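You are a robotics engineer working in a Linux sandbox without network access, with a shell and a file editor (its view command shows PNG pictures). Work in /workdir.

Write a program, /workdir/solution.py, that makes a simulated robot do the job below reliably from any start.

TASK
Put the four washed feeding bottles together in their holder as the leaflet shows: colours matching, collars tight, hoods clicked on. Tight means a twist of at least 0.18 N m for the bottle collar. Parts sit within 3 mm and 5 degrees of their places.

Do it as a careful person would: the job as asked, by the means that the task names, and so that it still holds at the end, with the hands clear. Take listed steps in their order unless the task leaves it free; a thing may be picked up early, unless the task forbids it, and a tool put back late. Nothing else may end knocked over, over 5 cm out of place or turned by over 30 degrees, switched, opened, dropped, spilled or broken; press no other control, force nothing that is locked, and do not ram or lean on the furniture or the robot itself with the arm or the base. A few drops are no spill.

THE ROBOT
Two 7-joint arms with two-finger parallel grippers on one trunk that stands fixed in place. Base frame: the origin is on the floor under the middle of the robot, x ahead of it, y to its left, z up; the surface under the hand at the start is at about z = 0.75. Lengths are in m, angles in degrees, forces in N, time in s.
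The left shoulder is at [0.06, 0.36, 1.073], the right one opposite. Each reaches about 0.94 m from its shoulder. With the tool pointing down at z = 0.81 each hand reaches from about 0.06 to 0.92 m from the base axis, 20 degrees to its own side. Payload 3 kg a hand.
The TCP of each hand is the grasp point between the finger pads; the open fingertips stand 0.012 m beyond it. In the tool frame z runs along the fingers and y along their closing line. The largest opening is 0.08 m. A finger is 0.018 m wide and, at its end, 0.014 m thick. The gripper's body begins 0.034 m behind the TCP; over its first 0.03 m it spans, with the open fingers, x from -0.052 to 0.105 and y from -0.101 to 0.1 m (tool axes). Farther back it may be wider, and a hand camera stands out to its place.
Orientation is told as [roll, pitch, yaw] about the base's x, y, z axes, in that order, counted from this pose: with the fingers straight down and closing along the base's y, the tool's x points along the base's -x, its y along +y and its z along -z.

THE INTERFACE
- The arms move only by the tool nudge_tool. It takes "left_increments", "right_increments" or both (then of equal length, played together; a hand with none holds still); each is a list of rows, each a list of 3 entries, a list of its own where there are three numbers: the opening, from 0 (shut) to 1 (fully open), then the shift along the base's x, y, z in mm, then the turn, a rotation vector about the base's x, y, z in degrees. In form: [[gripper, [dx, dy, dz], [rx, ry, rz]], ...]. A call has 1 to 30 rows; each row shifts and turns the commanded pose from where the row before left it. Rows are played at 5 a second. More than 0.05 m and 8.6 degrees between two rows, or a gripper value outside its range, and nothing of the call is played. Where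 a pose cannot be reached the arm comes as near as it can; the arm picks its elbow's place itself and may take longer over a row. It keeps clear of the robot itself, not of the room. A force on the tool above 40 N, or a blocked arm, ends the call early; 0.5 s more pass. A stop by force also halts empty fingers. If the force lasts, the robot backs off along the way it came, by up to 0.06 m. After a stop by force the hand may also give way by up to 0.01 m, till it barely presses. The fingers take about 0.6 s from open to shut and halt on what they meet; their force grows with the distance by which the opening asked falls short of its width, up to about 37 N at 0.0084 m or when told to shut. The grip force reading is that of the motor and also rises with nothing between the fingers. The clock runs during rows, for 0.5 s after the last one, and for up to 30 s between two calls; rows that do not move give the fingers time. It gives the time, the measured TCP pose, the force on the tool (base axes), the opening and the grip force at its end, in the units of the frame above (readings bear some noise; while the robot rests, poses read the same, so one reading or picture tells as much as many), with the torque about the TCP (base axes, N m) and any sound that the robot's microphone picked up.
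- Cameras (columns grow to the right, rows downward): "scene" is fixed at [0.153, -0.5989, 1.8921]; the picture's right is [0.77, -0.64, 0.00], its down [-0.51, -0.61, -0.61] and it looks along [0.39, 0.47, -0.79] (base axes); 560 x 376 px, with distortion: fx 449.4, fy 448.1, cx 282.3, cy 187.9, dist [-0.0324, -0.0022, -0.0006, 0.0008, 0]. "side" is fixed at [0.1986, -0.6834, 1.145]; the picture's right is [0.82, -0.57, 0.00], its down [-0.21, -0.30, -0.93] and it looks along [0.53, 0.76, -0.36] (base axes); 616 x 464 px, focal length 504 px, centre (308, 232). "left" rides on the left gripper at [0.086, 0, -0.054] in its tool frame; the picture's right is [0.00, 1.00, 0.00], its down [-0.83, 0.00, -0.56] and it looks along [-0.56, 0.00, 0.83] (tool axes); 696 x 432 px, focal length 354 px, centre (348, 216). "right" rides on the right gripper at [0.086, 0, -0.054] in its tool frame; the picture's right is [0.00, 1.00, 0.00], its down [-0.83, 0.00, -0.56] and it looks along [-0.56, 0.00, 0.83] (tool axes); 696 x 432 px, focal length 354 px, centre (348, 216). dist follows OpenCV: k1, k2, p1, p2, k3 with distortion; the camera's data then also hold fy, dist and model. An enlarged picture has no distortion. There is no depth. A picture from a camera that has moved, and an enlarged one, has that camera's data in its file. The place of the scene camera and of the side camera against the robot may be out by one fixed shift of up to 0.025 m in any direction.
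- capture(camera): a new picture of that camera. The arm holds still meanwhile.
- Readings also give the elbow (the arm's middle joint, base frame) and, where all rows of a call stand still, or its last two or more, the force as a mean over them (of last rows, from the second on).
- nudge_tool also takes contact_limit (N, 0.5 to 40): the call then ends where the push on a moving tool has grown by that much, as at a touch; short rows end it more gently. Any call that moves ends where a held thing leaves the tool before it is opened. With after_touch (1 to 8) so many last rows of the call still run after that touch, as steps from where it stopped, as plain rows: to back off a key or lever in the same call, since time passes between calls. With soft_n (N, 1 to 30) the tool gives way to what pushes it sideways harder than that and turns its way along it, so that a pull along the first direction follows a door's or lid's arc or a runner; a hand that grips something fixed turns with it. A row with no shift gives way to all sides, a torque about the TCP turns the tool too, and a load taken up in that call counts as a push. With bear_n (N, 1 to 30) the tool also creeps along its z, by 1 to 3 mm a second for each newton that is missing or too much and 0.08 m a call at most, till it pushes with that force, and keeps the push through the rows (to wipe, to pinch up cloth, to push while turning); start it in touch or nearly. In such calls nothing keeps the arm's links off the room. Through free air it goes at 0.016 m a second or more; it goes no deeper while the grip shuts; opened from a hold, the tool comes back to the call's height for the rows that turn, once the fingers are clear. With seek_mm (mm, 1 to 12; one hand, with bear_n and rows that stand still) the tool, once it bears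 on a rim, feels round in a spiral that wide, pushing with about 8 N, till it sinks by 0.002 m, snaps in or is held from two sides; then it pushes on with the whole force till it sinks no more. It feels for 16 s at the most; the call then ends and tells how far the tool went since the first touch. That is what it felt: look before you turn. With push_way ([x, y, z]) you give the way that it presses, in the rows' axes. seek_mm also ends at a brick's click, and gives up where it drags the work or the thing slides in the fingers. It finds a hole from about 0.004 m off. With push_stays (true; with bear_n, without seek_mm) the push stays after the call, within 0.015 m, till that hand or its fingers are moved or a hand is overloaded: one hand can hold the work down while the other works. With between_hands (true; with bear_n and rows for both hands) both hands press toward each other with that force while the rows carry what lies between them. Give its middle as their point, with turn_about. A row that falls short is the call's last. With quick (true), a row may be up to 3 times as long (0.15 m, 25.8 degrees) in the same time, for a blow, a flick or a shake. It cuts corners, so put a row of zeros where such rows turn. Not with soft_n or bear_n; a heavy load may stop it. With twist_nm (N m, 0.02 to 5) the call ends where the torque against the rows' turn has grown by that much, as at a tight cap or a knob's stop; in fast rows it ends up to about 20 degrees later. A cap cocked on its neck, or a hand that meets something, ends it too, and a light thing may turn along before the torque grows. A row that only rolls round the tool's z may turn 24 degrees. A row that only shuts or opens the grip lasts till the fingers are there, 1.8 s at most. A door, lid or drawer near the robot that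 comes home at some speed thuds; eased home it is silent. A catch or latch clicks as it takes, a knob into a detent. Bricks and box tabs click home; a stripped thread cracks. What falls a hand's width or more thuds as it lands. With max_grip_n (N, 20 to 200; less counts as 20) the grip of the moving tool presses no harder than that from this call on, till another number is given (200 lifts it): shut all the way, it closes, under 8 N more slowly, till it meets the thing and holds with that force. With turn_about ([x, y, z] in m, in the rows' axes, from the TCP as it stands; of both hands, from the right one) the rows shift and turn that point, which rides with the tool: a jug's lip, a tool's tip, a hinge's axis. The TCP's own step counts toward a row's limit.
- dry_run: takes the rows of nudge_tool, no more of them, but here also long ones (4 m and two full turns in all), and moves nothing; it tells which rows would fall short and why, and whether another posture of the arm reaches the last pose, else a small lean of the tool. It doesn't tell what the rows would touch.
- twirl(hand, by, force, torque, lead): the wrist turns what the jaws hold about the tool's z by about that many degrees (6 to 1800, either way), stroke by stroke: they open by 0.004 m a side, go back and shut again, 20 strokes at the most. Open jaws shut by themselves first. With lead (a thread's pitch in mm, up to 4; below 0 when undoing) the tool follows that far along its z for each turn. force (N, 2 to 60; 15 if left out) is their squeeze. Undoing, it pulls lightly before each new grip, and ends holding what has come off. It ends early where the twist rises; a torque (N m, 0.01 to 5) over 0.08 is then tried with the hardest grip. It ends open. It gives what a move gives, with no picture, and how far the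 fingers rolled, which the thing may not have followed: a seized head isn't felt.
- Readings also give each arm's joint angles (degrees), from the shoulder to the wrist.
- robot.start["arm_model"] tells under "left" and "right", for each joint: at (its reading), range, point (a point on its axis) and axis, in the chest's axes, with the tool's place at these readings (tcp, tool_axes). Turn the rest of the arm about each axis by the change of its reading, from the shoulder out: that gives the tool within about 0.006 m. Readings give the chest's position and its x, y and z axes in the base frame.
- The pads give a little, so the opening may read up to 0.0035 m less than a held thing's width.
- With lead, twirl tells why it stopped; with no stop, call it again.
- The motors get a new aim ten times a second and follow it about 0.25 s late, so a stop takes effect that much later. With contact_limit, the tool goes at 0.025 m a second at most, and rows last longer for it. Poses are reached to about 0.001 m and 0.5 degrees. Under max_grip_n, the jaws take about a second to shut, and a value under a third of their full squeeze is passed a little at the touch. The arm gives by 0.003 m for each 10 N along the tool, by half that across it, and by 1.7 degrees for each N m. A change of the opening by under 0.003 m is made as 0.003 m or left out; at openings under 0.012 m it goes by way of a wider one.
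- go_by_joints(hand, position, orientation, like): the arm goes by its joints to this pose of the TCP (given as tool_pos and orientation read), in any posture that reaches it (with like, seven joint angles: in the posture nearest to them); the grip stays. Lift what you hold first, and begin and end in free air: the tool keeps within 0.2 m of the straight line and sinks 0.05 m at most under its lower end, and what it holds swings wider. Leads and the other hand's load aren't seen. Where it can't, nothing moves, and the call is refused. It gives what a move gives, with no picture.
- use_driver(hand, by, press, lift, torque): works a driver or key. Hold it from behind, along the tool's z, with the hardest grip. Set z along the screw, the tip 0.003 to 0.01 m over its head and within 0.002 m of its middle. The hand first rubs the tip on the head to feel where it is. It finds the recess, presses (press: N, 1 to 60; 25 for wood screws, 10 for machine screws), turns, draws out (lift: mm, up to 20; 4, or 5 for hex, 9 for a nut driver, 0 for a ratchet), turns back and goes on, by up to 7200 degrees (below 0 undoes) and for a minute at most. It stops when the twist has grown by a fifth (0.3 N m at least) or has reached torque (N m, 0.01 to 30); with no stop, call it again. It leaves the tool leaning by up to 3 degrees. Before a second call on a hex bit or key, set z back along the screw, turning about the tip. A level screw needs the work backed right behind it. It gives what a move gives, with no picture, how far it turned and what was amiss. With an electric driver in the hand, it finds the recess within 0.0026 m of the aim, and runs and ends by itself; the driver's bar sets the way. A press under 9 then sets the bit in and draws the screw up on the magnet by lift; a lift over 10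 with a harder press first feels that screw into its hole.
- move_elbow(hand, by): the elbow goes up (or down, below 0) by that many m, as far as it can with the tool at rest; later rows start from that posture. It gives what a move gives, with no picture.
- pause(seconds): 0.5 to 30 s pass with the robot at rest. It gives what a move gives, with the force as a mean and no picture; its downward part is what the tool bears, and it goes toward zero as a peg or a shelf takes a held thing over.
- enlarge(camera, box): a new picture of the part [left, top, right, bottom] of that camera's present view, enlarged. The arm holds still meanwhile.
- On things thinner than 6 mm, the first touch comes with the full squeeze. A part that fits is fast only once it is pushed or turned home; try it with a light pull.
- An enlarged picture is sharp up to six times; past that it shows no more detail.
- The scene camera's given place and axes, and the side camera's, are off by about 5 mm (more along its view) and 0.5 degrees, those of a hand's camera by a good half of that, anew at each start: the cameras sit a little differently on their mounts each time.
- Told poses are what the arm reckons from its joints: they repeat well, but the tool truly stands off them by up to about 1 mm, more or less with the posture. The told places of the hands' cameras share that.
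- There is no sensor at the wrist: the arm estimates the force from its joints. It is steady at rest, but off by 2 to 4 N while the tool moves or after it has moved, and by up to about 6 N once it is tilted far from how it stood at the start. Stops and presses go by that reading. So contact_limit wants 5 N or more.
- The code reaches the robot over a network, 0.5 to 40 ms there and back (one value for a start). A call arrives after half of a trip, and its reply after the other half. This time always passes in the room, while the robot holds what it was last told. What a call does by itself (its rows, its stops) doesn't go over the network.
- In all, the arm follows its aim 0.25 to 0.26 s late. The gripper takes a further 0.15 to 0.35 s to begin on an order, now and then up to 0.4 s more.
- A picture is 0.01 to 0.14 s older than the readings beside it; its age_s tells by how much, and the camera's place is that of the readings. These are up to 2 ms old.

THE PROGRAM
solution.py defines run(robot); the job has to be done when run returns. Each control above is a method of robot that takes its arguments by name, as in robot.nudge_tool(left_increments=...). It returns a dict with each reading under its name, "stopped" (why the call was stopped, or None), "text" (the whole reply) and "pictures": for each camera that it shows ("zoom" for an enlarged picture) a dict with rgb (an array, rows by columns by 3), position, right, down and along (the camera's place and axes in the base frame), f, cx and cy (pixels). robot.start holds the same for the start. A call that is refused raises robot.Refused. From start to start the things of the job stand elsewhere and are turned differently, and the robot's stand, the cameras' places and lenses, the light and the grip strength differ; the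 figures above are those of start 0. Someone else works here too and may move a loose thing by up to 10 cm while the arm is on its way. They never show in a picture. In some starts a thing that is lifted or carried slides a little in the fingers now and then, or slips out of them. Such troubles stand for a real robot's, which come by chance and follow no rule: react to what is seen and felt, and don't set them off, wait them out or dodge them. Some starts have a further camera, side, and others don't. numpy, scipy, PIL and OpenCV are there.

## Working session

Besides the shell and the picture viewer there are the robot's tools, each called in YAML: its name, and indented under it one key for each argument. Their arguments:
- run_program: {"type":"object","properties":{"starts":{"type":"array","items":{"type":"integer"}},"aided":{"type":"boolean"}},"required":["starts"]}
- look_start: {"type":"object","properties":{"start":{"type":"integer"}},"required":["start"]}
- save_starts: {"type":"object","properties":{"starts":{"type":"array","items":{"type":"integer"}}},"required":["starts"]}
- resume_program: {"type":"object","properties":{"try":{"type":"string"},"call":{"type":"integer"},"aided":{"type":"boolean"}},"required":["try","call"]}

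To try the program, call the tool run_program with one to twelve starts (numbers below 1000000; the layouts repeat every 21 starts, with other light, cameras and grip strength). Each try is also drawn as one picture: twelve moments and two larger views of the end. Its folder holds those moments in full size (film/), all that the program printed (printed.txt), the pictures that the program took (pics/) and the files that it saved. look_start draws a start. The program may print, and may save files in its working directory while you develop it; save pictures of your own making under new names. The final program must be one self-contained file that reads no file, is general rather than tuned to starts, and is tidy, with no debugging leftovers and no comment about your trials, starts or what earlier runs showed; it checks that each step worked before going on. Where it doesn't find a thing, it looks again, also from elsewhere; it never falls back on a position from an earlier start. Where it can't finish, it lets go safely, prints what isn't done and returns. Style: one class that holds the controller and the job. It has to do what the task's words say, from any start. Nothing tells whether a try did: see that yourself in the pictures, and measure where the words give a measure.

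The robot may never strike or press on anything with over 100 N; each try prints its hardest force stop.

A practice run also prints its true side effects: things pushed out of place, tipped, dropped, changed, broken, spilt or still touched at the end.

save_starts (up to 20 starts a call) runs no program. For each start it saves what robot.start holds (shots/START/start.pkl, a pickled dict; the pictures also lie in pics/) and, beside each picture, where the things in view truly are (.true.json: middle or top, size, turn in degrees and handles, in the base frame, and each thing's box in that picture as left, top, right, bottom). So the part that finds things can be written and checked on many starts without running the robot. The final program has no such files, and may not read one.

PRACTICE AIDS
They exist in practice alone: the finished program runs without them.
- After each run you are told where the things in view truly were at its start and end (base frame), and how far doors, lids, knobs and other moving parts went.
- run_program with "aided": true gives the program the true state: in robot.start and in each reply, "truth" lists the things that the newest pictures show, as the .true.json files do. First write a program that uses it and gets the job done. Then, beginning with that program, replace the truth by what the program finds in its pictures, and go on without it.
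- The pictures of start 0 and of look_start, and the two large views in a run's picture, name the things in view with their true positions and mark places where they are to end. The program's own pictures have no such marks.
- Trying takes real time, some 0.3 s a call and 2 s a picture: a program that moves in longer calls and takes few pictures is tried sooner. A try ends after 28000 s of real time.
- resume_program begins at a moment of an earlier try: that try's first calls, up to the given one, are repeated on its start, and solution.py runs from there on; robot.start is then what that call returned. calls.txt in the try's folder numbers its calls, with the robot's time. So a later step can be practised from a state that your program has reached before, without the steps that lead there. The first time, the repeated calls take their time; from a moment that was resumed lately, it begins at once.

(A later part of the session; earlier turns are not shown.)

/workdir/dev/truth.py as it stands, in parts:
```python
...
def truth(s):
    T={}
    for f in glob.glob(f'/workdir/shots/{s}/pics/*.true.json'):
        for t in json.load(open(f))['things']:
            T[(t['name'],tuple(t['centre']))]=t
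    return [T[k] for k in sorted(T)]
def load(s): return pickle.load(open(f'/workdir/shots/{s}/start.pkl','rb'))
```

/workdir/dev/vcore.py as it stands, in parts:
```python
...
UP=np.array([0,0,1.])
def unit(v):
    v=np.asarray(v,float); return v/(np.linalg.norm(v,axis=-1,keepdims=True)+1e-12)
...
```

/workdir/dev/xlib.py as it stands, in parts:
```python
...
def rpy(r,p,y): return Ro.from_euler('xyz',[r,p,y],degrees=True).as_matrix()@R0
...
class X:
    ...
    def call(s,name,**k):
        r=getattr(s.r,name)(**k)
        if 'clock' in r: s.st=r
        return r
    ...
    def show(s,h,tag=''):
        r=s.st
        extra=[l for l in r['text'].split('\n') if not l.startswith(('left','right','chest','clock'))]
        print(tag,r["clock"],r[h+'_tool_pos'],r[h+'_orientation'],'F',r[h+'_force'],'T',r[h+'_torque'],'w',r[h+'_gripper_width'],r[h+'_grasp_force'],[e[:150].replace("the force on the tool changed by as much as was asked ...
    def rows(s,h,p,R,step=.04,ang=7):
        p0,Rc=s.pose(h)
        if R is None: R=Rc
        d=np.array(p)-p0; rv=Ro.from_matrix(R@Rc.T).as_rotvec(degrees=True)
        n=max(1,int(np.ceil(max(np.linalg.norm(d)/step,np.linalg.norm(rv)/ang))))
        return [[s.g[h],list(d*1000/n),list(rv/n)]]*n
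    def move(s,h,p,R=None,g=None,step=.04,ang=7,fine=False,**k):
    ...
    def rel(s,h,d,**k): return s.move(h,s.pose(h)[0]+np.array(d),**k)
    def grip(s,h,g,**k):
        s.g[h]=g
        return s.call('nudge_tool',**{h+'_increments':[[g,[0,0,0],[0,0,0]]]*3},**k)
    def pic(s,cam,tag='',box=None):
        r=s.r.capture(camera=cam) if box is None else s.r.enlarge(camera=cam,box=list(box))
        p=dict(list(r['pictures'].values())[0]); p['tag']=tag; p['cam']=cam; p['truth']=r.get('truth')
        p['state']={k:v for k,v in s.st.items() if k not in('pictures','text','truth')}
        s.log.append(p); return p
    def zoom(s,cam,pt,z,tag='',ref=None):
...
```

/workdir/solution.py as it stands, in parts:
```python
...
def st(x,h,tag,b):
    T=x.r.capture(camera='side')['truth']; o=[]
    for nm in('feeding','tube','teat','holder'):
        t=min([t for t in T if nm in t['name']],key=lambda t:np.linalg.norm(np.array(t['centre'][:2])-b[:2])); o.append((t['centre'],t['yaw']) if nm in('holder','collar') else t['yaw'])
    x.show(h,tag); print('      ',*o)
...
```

```bash
cd /workdir; cat dev/vcore.py; cat dev/xvis.py; cat dev/sheet.py; cat dev/truth.py
```

```text
import numpy as np, cv2
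from types import SimpleNamespace as NS
from scipy.spatial.transform import Rotation
MM=1e-3
UP=np.array([0,0,1.])
def unit(v):
    v=np.asarray(v,float); return v/(np.linalg.norm(v,axis=-1,keepdims=True)+1e-12)
def turn(rv): return Rotation.from_rotvec(rv).as_matrix()
def across(a):
    e1=unit(np.cross(a,[0,1,0] if abs(a[1])<.9 else [1,0,0])); return e1,np.cross(a,e1)
def make_shape(profile):
    v=np.array(profile,float)*MM
    d=np.roll(v,-1,0)-v
    n=unit(np.c_[d[:,1],-d[:,0]])
    solid=np.zeros((int(v[:,1].max()*1e4)+21,int(v[:,0].max()*1e4)+11),np.uint8)
    cv2.fillPoly(solid,[np.round(v*1e4+[0,10]).astype(np.int32)],1)
    solid=cv2.erode(solid,np.ones((5,5),np.uint8))>0
    return NS(v=v,n=n,solid=solid,height=v[:,1].max(),radius=v[:,0].max())
STEPS=np.r_[np.arange(.8,6,.7),np.arange(6,30,1.5),np.arange(30,120,3)]*MM
def pierces(shape,P,D):
    Q=P[:,None]+D[:,None]*STEPS[STEPS<2*shape.radius+shape.height,None]
    r=np.minimum(np.hypot(Q[...,0],Q[...,1])*1e4,shape.solid.shape[1]-1).astype(int)
    z=np.clip(Q[...,2]*1e4+10,0,shape.solid.shape[0]-1).astype(int)
    return shape.solid[z,r].any(1)
def outline(shape,p,a,eye,gap=2*MM):
    w=eye-p; ez=w@a; e1=w-ez*a; er=np.linalg.norm(e1)+1e-9
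    e1=e1/er if er>1e-6 else across(a)[0]
    B=np.array([e1,np.cross(a,e1),a])
    rows=[]
    v,n=shape.v,shape.n; K=len(v)
    for i in range(K):
        r,z=v[i]
        if r>0:
            m=max(8,int(2*np.pi*r/gap)); th=(np.arange(m)+.5)*2*np.pi/m
            f0,f1=(k[0]*(er*np.cos(th)-r)+k[1]*(ez-z)>0 for k in(n[i-1],n[i]))
            convex=n[i-1,0]*n[i,1]-n[i-1,1]*n[i,0]>0
            rim=(f0!=f1)&convex
            keep=rim|(f0&f1&(n[i-1]@n[i]<.8))
            t=th[keep]; k=unit(n[i-1]+n[i]); o=np.ones_like(t)
            rows.append(np.c_[r*o,z*o,t,k[0]*o,k[1]*o,0*o,rim[keep],i*o,0*o])
        if n[i,0]>.05:
            c=(n[i,0]*r-n[i,1]*(ez-z))/(n[i,0]*er)
            if abs(c)<1:
                d=v[(i+1)%K]-v[i]; m=int(np.linalg.norm(d)/gap+.5); s=(np.arange(m)+.5)/max(m,1); o=np.ones(m)
                for sg in(1,-1): rows.append(np.c_[r+s*d[0],z+s*d[1],sg*np.arccos(c)*o,n[i,0]*o,n[i,1]*o,o,o,i*o,s])
    r,z,th,nr,nz,line,rim,idx,s=np.vstack(rows).T
    co,si=np.cos(th),np.sin(th)
    P=np.c_[r*co,r*si,z]; N=np.c_[nr*co,nr*si,nz]
    T=np.where(line[:,None]>0,np.c_[-nz*co,-nz*si,nr],np.c_[-si,co,0*co])
    D=unit([er,0,ez]-P)
    seen=~pierces(shape,P,D)
    free=(rim>0)&~pierces(shape,P,-D)
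    return NS(P=p+P[seen]@B,T=T[seen]@B,N=N[seen]@B,free=free[seen],idx=idx[seen].astype(int),s=s[seen],rad=np.c_[co,si,0*co][seen]@B)
def make_view(pic):
    lab=cv2.cvtColor(pic['rgb'].astype(np.float32)/255,cv2.COLOR_RGB2Lab)
    return NS(rgb=pic['rgb'],lab=cv2.GaussianBlur(lab,(0,0),.8),c=np.array(pic['position']),M=Rotation.from_matrix(np.array([pic['right'],pic['down'],pic['along']])).as_matrix(),f=pic['f'],o=np.array([pic['cx'],pic['cy']])-.5)
def project(view,P):
    Q=(P-view.c)@view.M.T
    return Q[...,:2]/np.maximum(Q[...,2:],1e-3)*view.f+view.o,Q[...,2]
def image_edges(view,o):
    u,z=project(view,o.P)
    t=unit(project(view,o.P+o.T*1e-4)[0]-u); n=np.c_[t[:,1],-t[:,0]]
    n*=np.where(((project(view,o.P+o.N*1e-4)[0]-u)*n).sum(1)<0,-1,1)[:,None]
    return u,n,z
def find_edges(view,u,n,sig):
    L=int(min(3*sig+3,60)); s=np.arange(-L,L+1.)
    t=np.c_[-n[:,1],n[:,0]]
    prof=0
    for k in(-1.5,0,1.5):
        q=(u[:,None]+n[:,None]*s[:,None]+k*t[:,None]).astype(np.float32)
        prof=prof+cv2.remap(view.lab,q[...,0],q[...,1],cv2.INTER_LINEAR,borderMode=cv2.BORDER_REPLICATE)/3
    g=np.linalg.norm(prof[:,2:]-prof[:,:-2],axis=2)/2
    a,b,c=g[:,:-2],g[:,1:-1],g[:,2:]
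    pos=s[2:-2]+.5*(a-c)/np.minimum(a-2*b+c,-1e-6)
    like=((b>=a)&(b>c))*b**2/(b**2+1.5**2)*b**.3
    w=like*np.exp(-.5*(np.clip(pos,-99,99)/sig)**2)
    j=w.argmax(1); i=np.arange(len(u))
    H,W=view.lab.shape[:2]
    ok=(u[:,0]>3)&(u[:,1]>3)&(u[:,0]<W-4)&(u[:,1]<H-4)
    st=b[i,j]
    return np.clip(pos[i,j],-99,99),st**2/(st**2+1.5**2)*ok*(w[i,j]>0)
def draw(view,outs,im=None):
    im=view.rgb.copy() if im is None else im
    for o in outs:
        for (x,y),f in zip(project(view,o.P)[0],o.free):
            if abs(x)<3000 and abs(y)<3000: cv2.circle(im,(int(x*16),int(y*16)),14,(255,0,0) if f else (0,255,255),-1,cv2.LINE_AA,4)
    return im
PROF=dict(
teat=[(0,0),(18,0),(18,2.9),(12.5,2.9),(12.5,16.2),(11.6,18),(5.8,24.2),(5.3,26),(5.7,33),(4.7,35.2),(2.3,36.8),(0,37.5)],
collar=[(19,0),(25,0),(25,13),(21.8,13),(21.8,18.7),(20.6,20),(13.3,20),(13.3,17),(19,17)],
hood=[(22.5,0),(25,0),(25,27),(16.5,45.3),(13.4,47),(0,47),(0,45),(15,44),(22.5,27)],
bottle=[(0,0),(23,0),(25,2.5),(25,87.2),(23.9,89.4),(18.5,96),(18.5,112),(15,112),(15,2),(0,2)],
ring=[(26.2,10),(30,10),(30,34),(28.3,34),(26.2,32)],
tube=[(0,0),(4,0),(4,60),(12,60),(14.5,66),(17.5,66),(17.5,69),(7.5,69),(7.5,80.6),(6,82),(0,82)])
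SH={k:make_shape(v) for k,v in PROF.items()}

CAL=dict(left=([0.07,1.55,-1.05],[-2.27,-3.46,-0.82]),right=([-1.59,-0.61,-2.05],[11.13,1.58,-2.99]))
np.set_printoptions(precision=4,suppress=True,linewidth=200)
def cview(p):
    v=make_view(p)
    if p['cam'] in CAL:
        t,r=CAL[p['cam']]; v.c=v.c+v.M.T@np.array(t)*MM; v.M=turn(np.array(r)*MM).T@v.M
    return v
def fitp(v,kind,p,a,R=8,free=False,sigs=(1.5,1.5,1,1,.7,.5,.5,.3,.3)):
    sh=SH[kind]; p=np.array(p,float); a=unit(a)
    if R:
        o=outline(sh,p,a,v.c); u,n,z=image_edges(v,o)
        B=cv2.GaussianBlur(v.lab,(0,0),1.5); gx=cv2.Sobel(B,-1,1,0)/8; gy=cv2.Sobel(B,-1,0,1)/8
        R=int(R*MM*v.f/z.mean()); S=np.mgrid[-R:R+1:2,-R:R+1:2].reshape(2,-1).T
        q=np.clip((u+S[:,None]).astype(int),0,[gx.shape[1]-1,gx.shape[0]-1])
        g=np.linalg.norm(gx[q[...,1],q[...,0]]*n[:,:1]+gy[q[...,1],q[...,0]]*n[:,1:],axis=2)
        b=S[(g/(g+1.5)).sum(1).argmax()]; p=p+b@v.M[:2]*z.mean()/v.f
    for sg in sigs:
        o=outline(sh,p,a,v.c,1*MM); u,n,z=image_edges(v,o); px=v.f/z.mean()*MM
        d,w=find_edges(v,u,n,max(sg*px,.8)); d=d/px; w=w/(1+(d/sg*1.5)**2)
        G=n@v.M[:2]-((n*(u-v.o)).sum(1)/v.f)[:,None]*v.M[2]
        e=np.array(across(a)); m=p+a*sh.height/2
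        J=np.c_[G,np.cross((o.P-m)/.03,G)@e.T*free]
        x=np.linalg.solve(J.T@(J*w[:,None])+.05*np.eye(5),J.T@(w*d))
        a=turn(x[3:]@e/30)@a; p=m+x[:3]*MM-a*sh.height/2
    return p,a,w.mean()
def see(x,h,kind,p,a=UP,z=None,R=8,free=False,tag=''):
    x.call('pause',seconds=.5)
    pic=x.pic(h,kind+tag) if z is None else x.zoom(h,np.array(p)+unit(a)*SH[kind].height/2,z,kind+tag)
    v=cview(pic); p,a,q=fitp(v,kind,p,a,R,free)
    pic['raw']=pic['rgb']; pic['rgb']=draw(v,[outline(SH[kind],p,a,v.c)])
    print('  see',kind,tag,p,a,'tilt %.1f q %.2f'%(np.degrees(np.arccos(a[2])),q)); return p,a
def inhand(x,h,kind,p,a,free=True,tag=' held'):
    # p,a in the tool frame
    t,R=x.pose(h); p,a=see(x,h,kind,t+R@p,R@a,R=3,free=free,tag=tag); t,R=x.pose(h)
    p,a=R.T@(p-t),R.T@a; print('   in tool',p/MM,a); return p,a
def totool(x,h,p,a):
    t,R=x.pose(h); return R.T@(p-t),R.T@a
def look(x,h,pt,R,d):
    x.move(h,np.array(pt)-R@[-.563,0,.826]*d-R@[.086,0,-.054],R)
def down(x,h,d,lim,step=2,tag='',**k):
    n=int(abs(d)/step); r=x.call('nudge_tool',**{h+'_increments':[[x.g[h],[0,0,-d/n],[0,0,0]]]*n},contact_limit=lim,**k); x.show(h,tag); return r
def tr(x,name,near):
    T=x.truth(name); t=min(T,key=lambda t:np.linalg.norm(np.array(t['centre'][:2])-near[:2])); print('  truth',t['name'],t['centre'],t['yaw'],t['tilt'])
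import pickle,sys,cv2,numpy as np,glob
def sheet(ims,out,n=3,scale=1,tags=None):
    H=max(i.shape[0] for i in ims);W=max(i.shape[1] for i in ims)
    b=[cv2.copyMakeBorder(x,0,H-x.shape[0],0,W-x.shape[1],0) for x in ims]
    if scale!=1: b=[cv2.resize(x,None,fx=scale,fy=scale,interpolation=cv2.INTER_AREA) for x in b]
    if tags:
        for x,t in zip(b,tags): cv2.putText(x,str(t),(4,16),0,.55,(255,0,255),2)
    while len(b)%n: b.append(np.zeros_like(b[0]))
    cv2.imwrite(out,np.vstack([np.hstack(b[i:i+n]) for i in range(0,len(b),n)])[...,::-1])
def log(run): return pickle.load(open(glob.glob(f'/workdir/runs/{run}*/log.pkl')[0],'rb'))
if __name__=='__main__':
    L=log(sys.argv[1]); idx=[int(a) for a in sys.argv[4:]] or range(len(L))
    sheet([L[i]['rgb'] for i in idx],'/tmp/m.png',int(sys.argv[2]),float(sys.argv[3]),[f"{i} {L[i]['tag']}" for i in idx])
import json,glob,pickle,numpy as np
def truth(s):
    T={}
    for f in glob.glob(f'/workdir/shots/{s}/pics/*.true.json'):
        for t in json.load(open(f))['things']:
            T[(t['name'],tuple(t['centre']))]=t
    return [T[k] for k in sorted(T)]
def load(s): return pickle.load(open(f'/workdir/shots/{s}/start.pkl','rb'))
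```

View /workdir/start0/pics/000_scene.png

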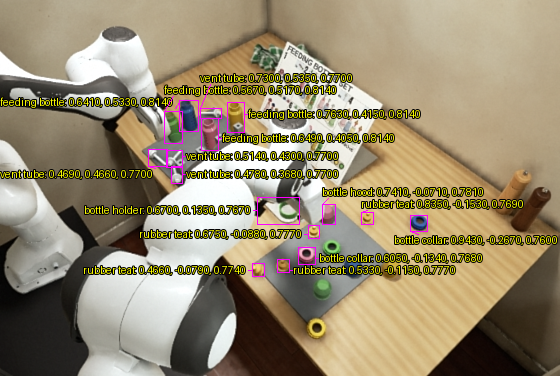

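View /workdir/start0/pics/000_side.png

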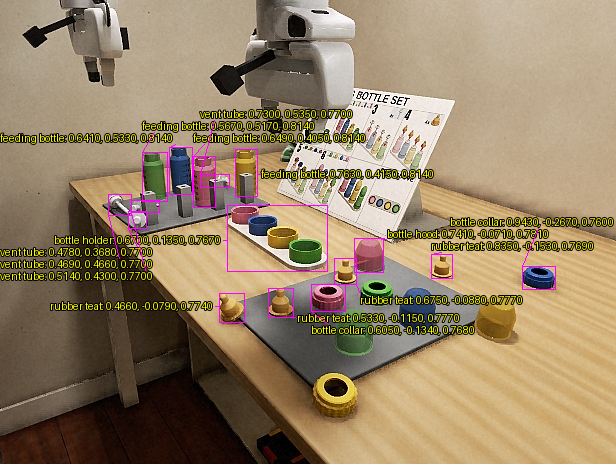

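```bash
cd /workdir; cat dev/e9.py; echo ------; cat dev/e10.py; echo -----; cat runs/016_start0/printed.txt | head -80; tail -5 runs/016_start0/calls.txt; python3 - <<'E'
import sys; sys.path.insert(0,'dev')
from truth import *
for t in truth(0): print(t['name'],t['centre'],t['size'],t['yaw'],t['tilt'])
s=load(0)
import pprint; pprint.pprint(s['arm_model'],width=200)
print([k for k in s])
E
```

```text
def st(x,h,tag,b):
    T=x.r.capture(camera='side')['truth']; o=[]
    for nm in('feeding','tube','teat','holder'):
        t=min([t for t in T if nm in t['name']],key=lambda t:np.linalg.norm(np.array(t['centre'][:2])-b[:2])); o.append((t['centre'],t['yaw']) if nm in('holder','collar') else t['yaw'])
    x.show(h,tag); print('      ',*o)
def pick(x,h,kind,p,hz,R,g,shut=0,**k):
    x.move(h,np.r_[p[:2],.98],R,g=g); x.move(h,np.array(p)+[0,0,.09],R,fine=True)
    p,_=see(x,h,kind,p,z=2,R=14); p[2]=.758
    x.move(h,p+[0,0,hz+.03],R,fine=True); x.move(h,p+[0,0,hz],R,fine=True,step=.01)
    pt,at=totool(x,h,p,UP)
    x.grip(h,shut,**k); x.show(h,'gripped'); x.rel(h,[0,0,.2]); x.show(h,'lifted')
    inhand(x,h,kind,pt,at); print(pt,at); return pt,at
def main(x):
    h='right'; b=np.array([.670,.0187,.760]); side=x.pic('side'); x.g[h]=0
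    for k in range(3):
        x.grip(h,.75); x.rel(h,[0,0,.02]); x.move(h,[.670,.0187,.93],rpy(0,0,0))
        c,_=see(x,h,'collar',b+[0,0,.104],z=2,R=4)
        x.move(h,[.670,.0187,.90],rpy(0,0,90))
        x.move(h,[c[0],c[1],.8815],rpy(0,0,90),fine=True); x.grip(h,0); x.show(h,'grip')
        for i in range(4):
            x.call('nudge_tool',right_increments=[[0,[0,0,0],[0,0,0]]]*2+[[0,[0,0,0],[0,0,-4]]]*12+[[0,[0,0,0],[0,0,0]]]*2,twist_nm=.4,bear_n=6); st(x,h,'turn',b)
    x.zoom('side',b+[0,0,.12],6,'collar',side)
------
def st(x,h,tag,b):
    T=x.r.capture(camera='side')['truth']; o=[]
    for nm in('feeding','tube','teat','holder'):
        t=min([t for t in T if nm in t['name']],key=lambda t:np.linalg.norm(np.array(t['centre'][:2])-b[:2])); o.append((t['centre'],t['yaw']) if nm in('holder','collar') else t['yaw'])
    x.show(h,tag); print('      ',*o)
def pick(x,h,kind,p,hz,R,g,shut=0,**k):
    x.move(h,np.r_[p[:2],.98],R,g=g); x.move(h,np.array(p)+[0,0,.09],R,fine=True)
    p,_=see(x,h,kind,p,z=2,R=14); p[2]=.758
    x.move(h,p+[0,0,hz+.03],R,fine=True); x.move(h,p+[0,0,hz],R,fine=True,step=.01)
    pt,at=totool(x,h,p,UP)
    x.grip(h,shut,**k); x.show(h,'gripped'); x.rel(h,[0,0,.2]); x.show(h,'lifted')
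    inhand(x,h,kind,pt,at); print(pt,at); return pt,at
def byaw(x,b):
    T=x.r.capture(camera='side')['truth']
    return [min([t for t in T if nm in t['name']],key=lambda t:np.linalg.norm(np.array(t['centre'][:2])-b[:2]))['yaw'] for nm in('feeding','tube','teat')]
def main(x):
    h='right'; b=np.array([.672,.019,.760]); x.g[h]=0
    x.grip(h,.75); x.rel(h,[0,0,.02]); x.move(h,[.672,.019,.90],rpy(0,0,0)); x.move(h,[.672,.019,.90],rpy(0,0,90))
    x.move(h,[.672,.019,.8805],rpy(0,0,90),fine=True); x.grip(h,0); x.show(h,'grip')
    y0=x.st[h+'_orientation'][2]-np.array(byaw(x,b))
    for F in(2,8,15,22,30):
        T=[]
        for i in range(9):
            r=x.call('nudge_tool',right_increments=[[0,[0,0,0],[0,0,0]]]*(4 if i==0 else 0)+[[0,[0,0,0],[0,0,-1]]]*4,bear_n=F); T.append(r[h+'_torque'][2])
        x.show(h,str(F)); print('   ',T,np.mean(T),'rel',(x.st[h+'_orientation'][2]-np.array(byaw(x,b))-y0+180)%360-180)
-----
  see collar  [0.6709 0.0179 0.8647] [0. 0. 1.] tilt 0.0 q 0.49
grip 201.5 [0.6711, 0.0181, 0.8811] [-0.2, 0.0, 89.7] F [-1.9, -1.2, 0.6] T [0.1, -0.04, 0.12] w 0.048 37.0 
turn 205.2 [0.6705, 0.0187, 0.881] [-0.4, 0.0, 41.7] F [-1.6, -2.3, 5.5] T [-0.01, 0.12, 0.06] w 0.048 37.3 
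       -127.0 95.0 -86.0 ([0.672, 0.135, 0.767], -91.0)
turn 209.3 [0.6708, 0.0189, 0.8805] [-0.6, 0.0, -6.1] F [-3.0, -1.4, 6.0] T [-0.18, 0.22, 0.18] w 0.048 36.8 
       -128.0 94.0 -87.0 ([0.672, 0.135, 0.767], -91.0)
turn 213.1 [0.6705, 0.0183, 0.8798] [-0.3, -0.3, -54.0] F [-2.0, -0.7, 5.8] T [-0.32, 0.23, 0.08] w 0.048 37.1 
       -129.0 93.0 -88.0 ([0.672, 0.135, 0.767], -91.0)
turn 216.8 [0.6709, 0.0189, 0.8793] [-0.6, -0.1, -102.1] F [-3.1, 0.5, 6.2] T [-0.11, 0.13, 0.06] w 0.048 37.0 
       -130.0 92.0 -89.0 ([0.672, 0.135, 0.767], -91.0)
  see collar  [0.6716 0.0185 0.8631] [0. 0. 1.] tilt 0.0 q 0.48
grip 231.4 [0.6711, 0.0186, 0.8822] [0.1, 0.1, 90.1] F [1.1, -0.3, 2.6] T [-0.06, 0.27, -0.07] w 0.0484 36.7 
turn 236.3 [0.6716, 0.0188, 0.8818] [0.2, 0.3, 41.9] F [-2.9, -1.0, 5.5] T [-0.04, 0.05, 0.05] w 0.0484 36.5 
       -131.0 91.0 -90.0 ([0.672, 0.135, 0.767], -91.0)
turn 240.1 [0.6717, 0.019, 0.8815] [0.0, 0.0, -5.9] F [-2.9, -1.9, 6.6] T [0.03, 0.05, 0.08] w 0.0484 37.0 
       -133.0 89.0 -92.0 ([0.672, 0.135, 0.767], -91.0)
turn 243.8 [0.6714, 0.019, 0.881] [0.1, 0.0, -54.0] F [-3.1, -0.9, 5.9] T [-0.24, 0.07, -0.07] w 0.0484 37.1 
       -134.0 88.0 -93.0 ([0.672, 0.135, 0.767], -91.0)
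turn 248.8 [0.6717, 0.0194, 0.8804] [0.1, 0.2, -102.1] F [-2.5, -0.5, 4.5] T [-0.04, -0.08, 0.06] w 0.0484 36.5 
       -136.0 86.0 -95.0 ([0.672, 0.135, 0.767], -91.0)
  see collar  [0.6726 0.0188 0.8617] [0. 0. 1.] tilt 0.0 q 0.48
grip 263.9 [0.6726, 0.0187, 0.8817] [0.0, 0.0, 90.2] F [-0.1, 1.1, 0.3] T [-0.14, -0.01, 0.08] w 0.0478 36.8 
turn 267.6 [0.6722, 0.0199, 0.8815] [-0.2, 0.4, 42.1] F [-1.6, -2.5, 4.7] T [0.0, -0.03, 0.07] w 0.0478 37.0 
       -138.0 84.0 -98.0 ([0.672, 0.135, 0.767], -91.0)
turn 273.4 [0.6724, 0.0194, 0.8815] [-0.1, -0.2, -5.9] F [-2.2, -1.5, 7.1] T [-0.22, 0.14, 0.1] w 0.0478 36.7 
       177.0 39.0 -143.0 ([0.672, 0.135, 0.767], -91.0)
turn 277.5 [0.672, 0.0188, 0.8811] [-0.2, -0.2, -53.7] F [-0.8, -0.1, 7.0] T [-0.45, 0.34, 0.1] w 0.0478 37.0 
       130.0 -9.0 169.0 ([0.672, 0.135, 0.767], -91.0)
turn 281.6 [0.672, 0.0198, 0.8812] [-0.3, 0.1, -101.7] F [-1.7, -1.0, 4.0] T [-0.05, 0.17, 0.15] w 0.0478 36.8 
       82.0 -56.0 121.0 ([0.673, 0.135, 0.767], -91.0)
234 277.5 s nudge_tool
235 277.5 s capture
236 281.6 s nudge_tool
237 281.7 s capture
238 281.7 s enlarge
bottle collar [0.605, -0.134, 0.768] [0.05, 0.05, 0.02] 13.0 0
bottle collar [0.943, -0.267, 0.76] [0.05, 0.05, 0.02] -126.0 0
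bottle holder [0.67, 0.135, 0.767] [0.306, 0.08, 0.034] -91.0 0
bottle hood [0.741, -0.071, 0.781] [0.05, 0.05, 0.047] 103.0 0
feeding bottle [0.567, 0.517, 0.814] [0.05, 0.05, 0.112] -90.0 0
feeding bottle [0.641, 0.533, 0.814] [0.05, 0.05, 0.112] 18.0 0
feeding bottle [0.649, 0.405, 0.814] [0.05, 0.05, 0.112] -91.0 0
feeding bottle [0.763, 0.415, 0.814] [0.05, 0.05, 0.112] 48.0 0
rubber teat [0.466, -0.079, 0.774] [0.036, 0.036, 0.038] -61.0 24
rubber teat [0.533, -0.115, 0.777] [0.036, 0.036, 0.038] -67.0 0
rubber teat [0.675, -0.088, 0.777] [0.036, 0.036, 0.038] -90.0 0
rubber teat [0.835, -0.153, 0.769] [0.036, 0.036, 0.038] -93.0 0
vent tube [0.469, 0.466, 0.77] [0.035, 0.035, 0.082] -167.0 78
vent tube [0.478, 0.368, 0.77] [0.035, 0.035, 0.082] -18.0 78
vent tube [0.514, 0.43, 0.77] [0.035, 0.035, 0.082] -55.0 78
vent tube [0.73, 0.535, 0.77] [0.035, 0.035, 0.082] 35.0 78
{'left': {'at': [4.4, -31.25, 4.12, 150.47, 2.45, 60.74, 6.82],
          'axis': [[0.0, 0.0, -1.0], [0.0768, 0.997, 0.0], [0.5172, -0.0398, -0.8549], [0.1379, 0.9898, 0.0373], [-0.8663, 0.1022, 0.4889], [0.1172, 0.9931, 0.0], [0.0001, 0.0, 1.0]],
          'point': [[0.06, 0.36, 0.0], [0.06, 0.36, 0.0], [-0.1034, 0.3726, 0.2702], [-0.0338, 0.3613, 0.3128], [0.3385, 0.3138, 0.197], [0.3385, 0.3138, 0.197], [0.4259, 0.3035, 0.09]],
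          'range': [[-164.0, 164.0], [-99.0, 99.0], [-164.0, 164.0], [6.0, 174.0], [-164.0, 164.0], [-33.0, 179.0], [-209.0, 119.0]],
          'slides': [False, False, False, False, False, False, False],
          'tcp': [0.4259, 0.3035, -0.01],
          'tool_axes': [[-1.0, -0.0015, 0.0001], [-0.0015, 1.0, 0.0], [-0.0001, 0.0, -1.0]]},
 'right': {'at': [21.72, 6.04, 5.34, 119.04, -0.72, 54.88, 27.31],
           'axis': [[0.0, 0.0, 1.0], [-0.3701, 0.929, 0.0], [0.0978, 0.039, 0.9944], [-0.4545, 0.8907, 0.0098], [0.7266, 0.3771, -0.5744], [-0.4609, 0.8875, -0.0004], [0.0012, 0.0001, -1.0]],
           'point': [[0.06, -0.36, 0.0], [0.06, -0.36, 0.0], [0.0909, -0.3477, 0.3142], [0.1639, -0.3103, 0.3056], [0.4855, -0.1446, 0.1526], [0.4855, -0.1446, 0.1526], [0.5637, -0.104, 0.0457]],
           'range': [[-164.0, 164.0], [-99.0, 99.0], [-164.0, 164.0], [6.0, 174.0], [-164.0, 164.0], [-33.0, 179.0], [-209.0, 119.0]],
           'slides': [False, False, False, False, False, False, False],
           'tcp': [0.5638, -0.104, -0.0543],
           'tool_axes': [[-1.0, -0.0023, -0.0012], [-0.0023, 1.0, 0.0001], [0.0012, 0.0001, -1.0]]}}
['stopped', 'text', 'clock', 'left_tool_pos', 'left_orientation', 'left_force', 'left_torque', 'left_gripper_width', 'left_grasp_force', 'left_joint angles', 'left_elbow', 'right_tool_pos', 'right_orientation', 'right_force', 'right_torque', 'right_gripper_width', 'right_grasp_force', 'right_joint angles', 'right_elbow', 'chest position', 'chest axes', 'pictures', 'arm_model']
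```

```bash
cd /workdir; cat > dev/kin.py <<'E'
def spin(axis,angle):
    """Rotation matrices about one axis, for an array of angles."""
    K=np.cross(np.eye(3),axis)
    angle=np.asarray(angle)[...,None,None]
    return np.eye(3)+np.sin(angle)*K+(1-np.cos(angle))*(K@K)
def make_arm(start,hand):
    m=start['arm_model'][hand]; C=np.array(start['chest axes']); o=np.array(start['chest position'])
    return NS(q0=np.radians(m['at']),axis=unit(np.array(m['axis'])@C),point=np.array(m['point'])@C+o,tcp=np.array(m['tcp'])@C+o,
              R=Rotation.from_matrix((np.array(m['tool_axes'])@C).T).as_matrix(),limits=np.radians(m['range']))
def forward(arm,q):
    n=len(q); R=np.broadcast_to(np.eye(3),(n,3,3)); t=np.zeros((n,3)); P=[];A=[]
    for i in range(7):
        p=R@arm.point[i]+t; P.append(p); A.append(R@arm.axis[i])
        R=R@spin(arm.axis[i],q[:,i]-arm.q0[i]); t=p-R@arm.point[i]
    return R@arm.tcp+t,R@arm.R,np.stack(P,1),np.stack(A,1)
def inverse(arm,p,R,q,its=40,margin=np.radians(4)):
    q=np.array(q,float)
    for _ in range(its):
        t,Rc,P,A=forward(arm,q)
        e=np.c_[p-t,.2*Rotation.from_matrix(R@Rc.transpose(0,2,1)).as_rotvec()]
        J=np.concatenate([np.cross(A,t[:,None]-P),.2*A],2)
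        d=(J@np.linalg.solve(J.transpose(0,2,1)@J+4e-4*np.eye(6),e[...,None]))[...,0]
        d*=np.minimum(1,.4/(np.abs(d).max(1,keepdims=True)+1e-9))
        q=np.clip(q+d,arm.limits[:,0]+margin,arm.limits[:,1]-margin)
    return q,np.linalg.norm(e,axis=1),P
def frame(z,x):
    z=unit(z); y=unit(np.cross(z,x)); return np.stack([np.cross(y,z),y,z],-1)
def euler(R): return Rotation.from_matrix(R@np.diag([-1.,1,-1])).as_euler('xyz',degrees=True)
E
cat dev/vcore.py dev/kin.py > /tmp/k.py; cat >> /tmp/k.py <<'E'
import sys; sys.path.insert(0,'dev')
from truth import *
np.set_printoptions(precision=3,suppress=True,linewidth=200)
s=load(0); arm=make_arm(s,'left')
rng=np.random.default_rng(0)
R=frame([np.cos(.09),0,-np.sin(.09)],UP); print(euler(R))
q0=rng.uniform(arm.limits[:,0],arm.limits[:,1],(200,7))*.7
q,e,P=inverse(arm,np.array([.672,.019,.815]),R,q0)
ok=(e<1e-3)&(P[:,4,2]>.83)
o=np.argsort(-P[ok,3,2])
for a,b in list(zip(q[ok][o],P[ok][o]))[::3]: print(np.degrees(a).round(),b[3],b[4])
E
python3 /tmp/k.py; tail -3 runs/016_start0/calls.txt; grep -n "left" runs/016_start0/printed.txt | head
```

```text
[  0.     84.843 180.   ]
[  37.   46.    1.  109. -139.   66.  -16.] [0.287 0.188 1.232] [0.473 0.044 0.918]
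[  40.   46.   -2.  109. -137.   65.  -15.] [0.281 0.18  1.232] [0.473 0.042 0.918]
[  27.   47.   11.  110. -143.   70.  -21.] [0.307 0.217 1.23 ] [0.473 0.05  0.916]
[  19.   48.   19.  110. -146.   73.  -25.] [0.323 0.242 1.225] [0.473 0.056 0.913]
[  55.   49.  -19.  108. -131.   57.   -9.] [0.247 0.138 1.223] [0.474 0.032 0.92 ]
[-124.  -49.  160.  107. -131.   57.   -8.] [0.244 0.135 1.222] [0.474 0.032 0.92 ]
[  62.   51.  -26.  107. -129.   54.   -6.] [0.229 0.119 1.214] [0.474 0.028 0.921]
[   9.   51.   29.  111. -151.   77.  -30.] [0.342 0.275 1.213] [0.473 0.063 0.91 ]
[   5.   53.   33.  112. -154.   78.  -32.] [0.35  0.29  1.206] [0.473 0.066 0.908]
[  69.   55.  -34.  106. -125.   49.   -2.] [0.208 0.098 1.2  ] [0.474 0.022 0.921]
[  71.   56.  -36.  106. -125.   48.   -1.] [0.204 0.094 1.197] [0.474 0.021 0.921]
[   1.   56.   38.  112. -156.   80.  -35.] [0.357 0.307 1.196] [0.472 0.07  0.905]
[  -1.   57.   40.  112. -158.   81.  -37.] [0.361 0.315 1.191] [0.472 0.071 0.904]
[  -4.   59.   43.  112. -160.   82.  -39.] [0.366 0.328 1.182] [0.472 0.074 0.902]
[  -5.   59.   43.  112. -160.   82.  -39.] [0.366 0.329 1.182] [0.472 0.074 0.902]
[  83.   67.  -51.  104. -118.   36.    7.] [0.159 0.059 1.151] [0.474 0.009 0.921]
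[ -94.  -71.  125.  103. -116.   32.    9.] [0.147 0.051 1.133] [0.474 0.005 0.92 ]
[ -90.  -77.  119.  102. -113.   26.   13.] [0.13  0.043 1.105] [ 0.474 -0.     0.919]
[ -83.  -95.  106.  100. -106.   11.   23.] [0.1   0.04  1.024] [ 0.473 -0.015  0.915]
236 281.6 s nudge_tool
237 281.7 s capture
238 281.7 s enlarge
```

```bash
cd /workdir; cat > dev/e11.py <<'E'
def dry(x,h,p,R,tag=''):
    r=x.r.dry_run(**{h+'_increments':x.rows(h,p,R,.01)}); print('dry',tag,{k:v for k,v in r.items() if k not in('pictures','truth')})
def main(x):
    b=np.array([.672,.019,.760]); x.g['right']=0; side=x.pic('side')
    x.grip('right',.75); x.rel('right',[0,0,.12]); x.move('right',[.672,.019,1.0],rpy(0,0,0)); x.move('right',[.672,.019,1.0],rpy(0,0,90)); x.move('right',[.672,.019,1.0],rpy(0,0,180))
    x.show('right'); print(x.st['right_joint angles'],x.st['left_tool_pos'])
    x.zoom('side',[.672,.019,1.05],2.5,'r180',side)
    x.move('right',[.672,-.2,1.05],rpy(0,0,180))
    R=frame([np.cos(.05),0,-np.sin(.05)],UP)
    r=x.call('go_by_joints',hand='left',position=[.58,.019,.95],orientation=list(euler(R)),like=[37,40,1,109,-139,66,-16]); x.show('left','gbj'); print(r['left_joint angles'],r['left_elbow'])
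    x.move('left',[.60,.019,.812],R,g=.8,fine=True); x.show('left'); print(x.st['left_joint angles'],x.st['left_elbow'])
    x.pic('left','pre'); x.zoom('side',[.55,.019,.85],2,'pre',side)
    x.move('left',[.668,.019,.812],R,fine=True,contact_limit=8); x.show('left')
    x.grip('left',0); x.show('left','grip'); x.pic('left','hold'); x.zoom('side',[.6,.019,.85],2.5,'hold',side); x.pic('scene')
    x.move('right',[.672,.019,1.02],rpy(0,0,180)); x.show('right')
    dry(x,'right',[.672,.019,.8805],rpy(0,0,180),'180')
    dry(x,'right',[.672,.019,.8805],rpy(0,0,150),'150')
    dry(x,'right',[.672,.019,.8805],rpy(0,0,90),'90')
    dry(x,'right',[.672,.019,.8805],rpy(0,0,10),'10')
    dry(x,'right',[.672,.019,.8805],rpy(0,-20,180),'180 tilt')
    x.zoom('side',[.65,.019,.95],2,'both',side)
E
cat dev/xlib.py dev/vcore.py dev/xvis.py dev/kin.py dev/e11.py > solution.py
```

```text
(no output)
```

resume_program:
  try: "016_start0"
  call: 238
  aided: true

```text
start 0: the program ran to its end; ended at 313 s after 28 calls; force stops 0; side effects: bb bottle green is still touched; picture: runs/018_start0/film.png
truly, at the start (base frame, m): bottle holder middle [0.67, 0.135, 0.767], turned -91.0 degrees; feeding bottle middle [0.649, 0.405, 0.814], turned -91.0 degrees; vent tube middle [0.478, 0.368, 0.77], turned -18.0 degrees; rubber teat middle [0.533, -0.115, 0.777], turned -67.0 degrees; feeding bottle middle [0.641, 0.533, 0.814], turned 18.0 degrees; vent tube middle [0.469, 0.466, 0.77], turned -167.0 degrees; rubber teat middle [0.466, -0.079, 0.774], turned -61.0 degrees; feeding bottle middle [0.763, 0.415, 0.814], turned 48.0 degrees; vent tube middle [0.514, 0.43, 0.77], turned -55.0 degrees; rubber teat middle [0.675, -0.088, 0.777], turned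 -90.0 degrees; feeding bottle middle [0.567, 0.517, 0.814], turned -90.0 degrees; vent tube middle [0.73, 0.535, 0.77], turned 35.0 degrees; rubber teat middle [0.835, -0.153, 0.769], turned -93.0 degrees; bottle collar middle [0.605, -0.134, 0.768], turned 13.0 degrees; bottle hood middle [0.741, -0.071, 0.781], turned 103.0 degrees; bottle collar middle [0.943, -0.267, 0.76], turned -126.0 degrees
truly, at the end (base frame, m): bottle holder middle [0.673, 0.135, 0.767], turned -91.0 degrees; feeding bottle middle [0.649, 0.405, 0.814], turned -91.0 degrees; vent tube middle [0.478, 0.368, 0.77], turned -18.0 degrees; rubber teat middle [0.672, 0.018, 0.894], turned 121.0 degrees; feeding bottle middle [0.641, 0.533, 0.814], turned 18.0 degrees; vent tube middle [0.671, 0.018, 0.847], turned -57.0 degrees; rubber teat middle [0.466, -0.079, 0.774], turned -61.0 degrees; feeding bottle middle [0.763, 0.415, 0.814], turned 48.0 degrees; vent tube middle [0.514, 0.43, 0.77], turned -56.0 degrees; rubber teat middle [0.675, -0.088, 0.777], turned -90.0 degrees; feeding bottle middle [0.671, 0.018, 0.816], turned 82.0 degrees; vent tube middle [0.73, 0.535, 0.77], turned 35.0 degrees; rubber teat middle [0.835, -0.153, 0.769], turned -93.0 degrees; bottle collar middle [0.605, -0.134, 0.768], turned 13.0 degrees; bottle hood middle [0.741, -0.071, 0.781], turned 103.0 degrees; bottle collar middle [0.943, -0.267, 0.76], turned -126.0 degrees
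 294.8 [0.6725, 0.0181, 1.0006] [0.1, 0.0, -179.6] F [-1.4, -1.1, -0.3] T [0.03, -0.06, 0.04] w 0.0598 0.0 
[30.0, 34.6, 2.3, 79.0, -1.6, 66.4, -147.9] [0.5003, 0.2996, 0.9995]
gbj 300.3 [0.58, 0.0188, 0.9497] [0.6, 87.3, -179.3] F [-1.1, -2.5, 1.3] T [-0.2, -0.13, 0.42] w 0.08 0.0 
[54.2, 20.9, -10.0, 130.7, -129.5, 65.1, -19.3] [0.1821, 0.216, 1.339]
 303.4 [0.5996, 0.0183, 0.8126] [-5.0, 86.9, 175.0] F [-0.2, -2.5, 1.9] T [-0.1, 0.01, 0.41] w 0.064 0.1 
[52.1, 42.8, -8.3, 119.7, -131.1, 70.7, -9.8] [0.238, 0.151, 1.2491]
 308.6 [0.6681, 0.0189, 0.8122] [0.7, 87.2, -179.2] F [-1.5, -1.0, 2.0] T [-0.31, 0.04, 0.4] w 0.064 0.1 
grip 310.6 [0.6682, 0.0188, 0.8123] [1.5, 87.2, -178.4] F [-1.6, -0.9, 2.0] T [-0.34, 0.05, 0.39] w 0.0486 37.0 
 312.4 [0.6726, 0.0193, 1.0191] [0.3, 0.0, 179.7] F [-1.2, -0.1, -0.8] T [-0.08, -0.13, 0.08] w 0.0598 0.0 
dry 180 {'stopped': None, 'text': 'every row is in reach', 'every row is in reach': ''}
dry 150 {'stopped': None, 'text': 'every row is in reach', 'every row is in reach': ''}
dry 90 {'stopped': None, 'text': 'every row is in reach', 'every row is in reach': ''}
dry 10 {'stopped': None, 'text': 'every row is in reach', 'every row is in reach': ''}
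dry 180 tilt {'stopped': None, 'text': 'every row is in reach', 'every row is in reach': ''}
```

```bash
cd /workdir; python3 dev/sheet.py 018 3 1 1 3 5 7 2 4
```

```text
(no output)
```

View /tmp/m.png

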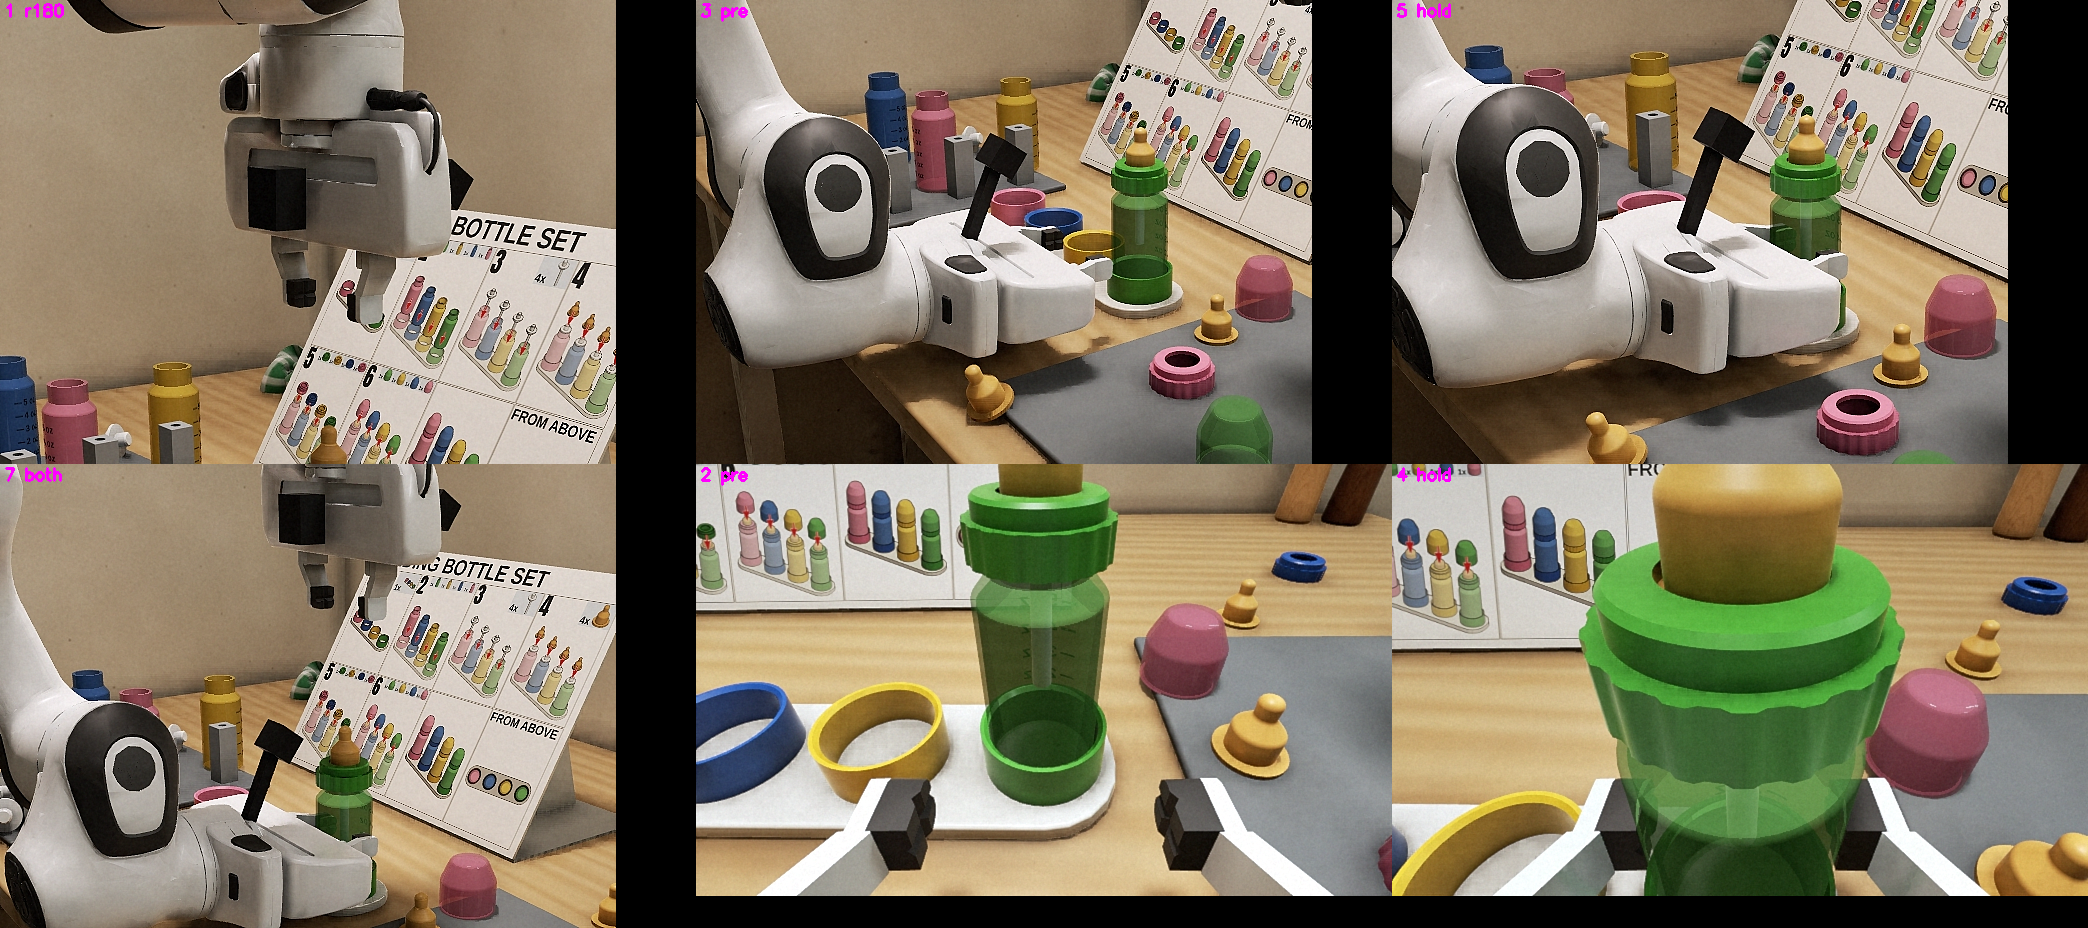

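```bash
cd /workdir; tail -2 runs/018_start0/calls.txt; cat > dev/e12.py <<'E'
def byaw(x,b):
    T=x.r.capture(camera='side')['truth']
    return [min([t for t in T if nm in t['name']],key=lambda t:np.linalg.norm(np.array(t['centre'][:2])-b[:2]))['yaw'] for nm in('feeding','teat')]
def main(x):
    h='right'; b=np.array([.671,.018,.760]); x.g['right']=.75; x.g['left']=0; side=x.pic('side')
    x.move(h,[.671,.0183,.93],rpy(0,0,195)); x.show(h)
    x.move(h,[.671,.0183,.881],rpy(0,0,195),contact_limit=6); x.show(h); x.show('left')
    x.zoom('side',[.65,.019,.92],4,'both',side); x.pic('left')
    x.grip(h,0); x.show(h,'grip'); x.show('left'); print(byaw(x,b))
    for i in range(24):
        r=x.call('nudge_tool',right_increments=[[0,[0,0,0],[0,0,-1]]]*2+[[0,[0,0,0],[0,0,0]]]*3)
        print(i,r['right_orientation'],r['right_force'],r['right_torque'],'L',r['left_orientation'],r['left_torque'],byaw(x,b) if i%3==0 else '',r['stopped'],[l for l in r['text'].split('\n') if 'sound' in l])
        if r['right_torque'][2]>.9 or r['stopped']: break
    x.zoom('side',[.65,.019,.92],4,'both',side); x.pic('left')
E
cat dev/xlib.py dev/vcore.py dev/xvis.py dev/kin.py dev/e12.py > solution.py
```

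```text
265 312.5 s dry_run
266 312.5 s enlarge
```

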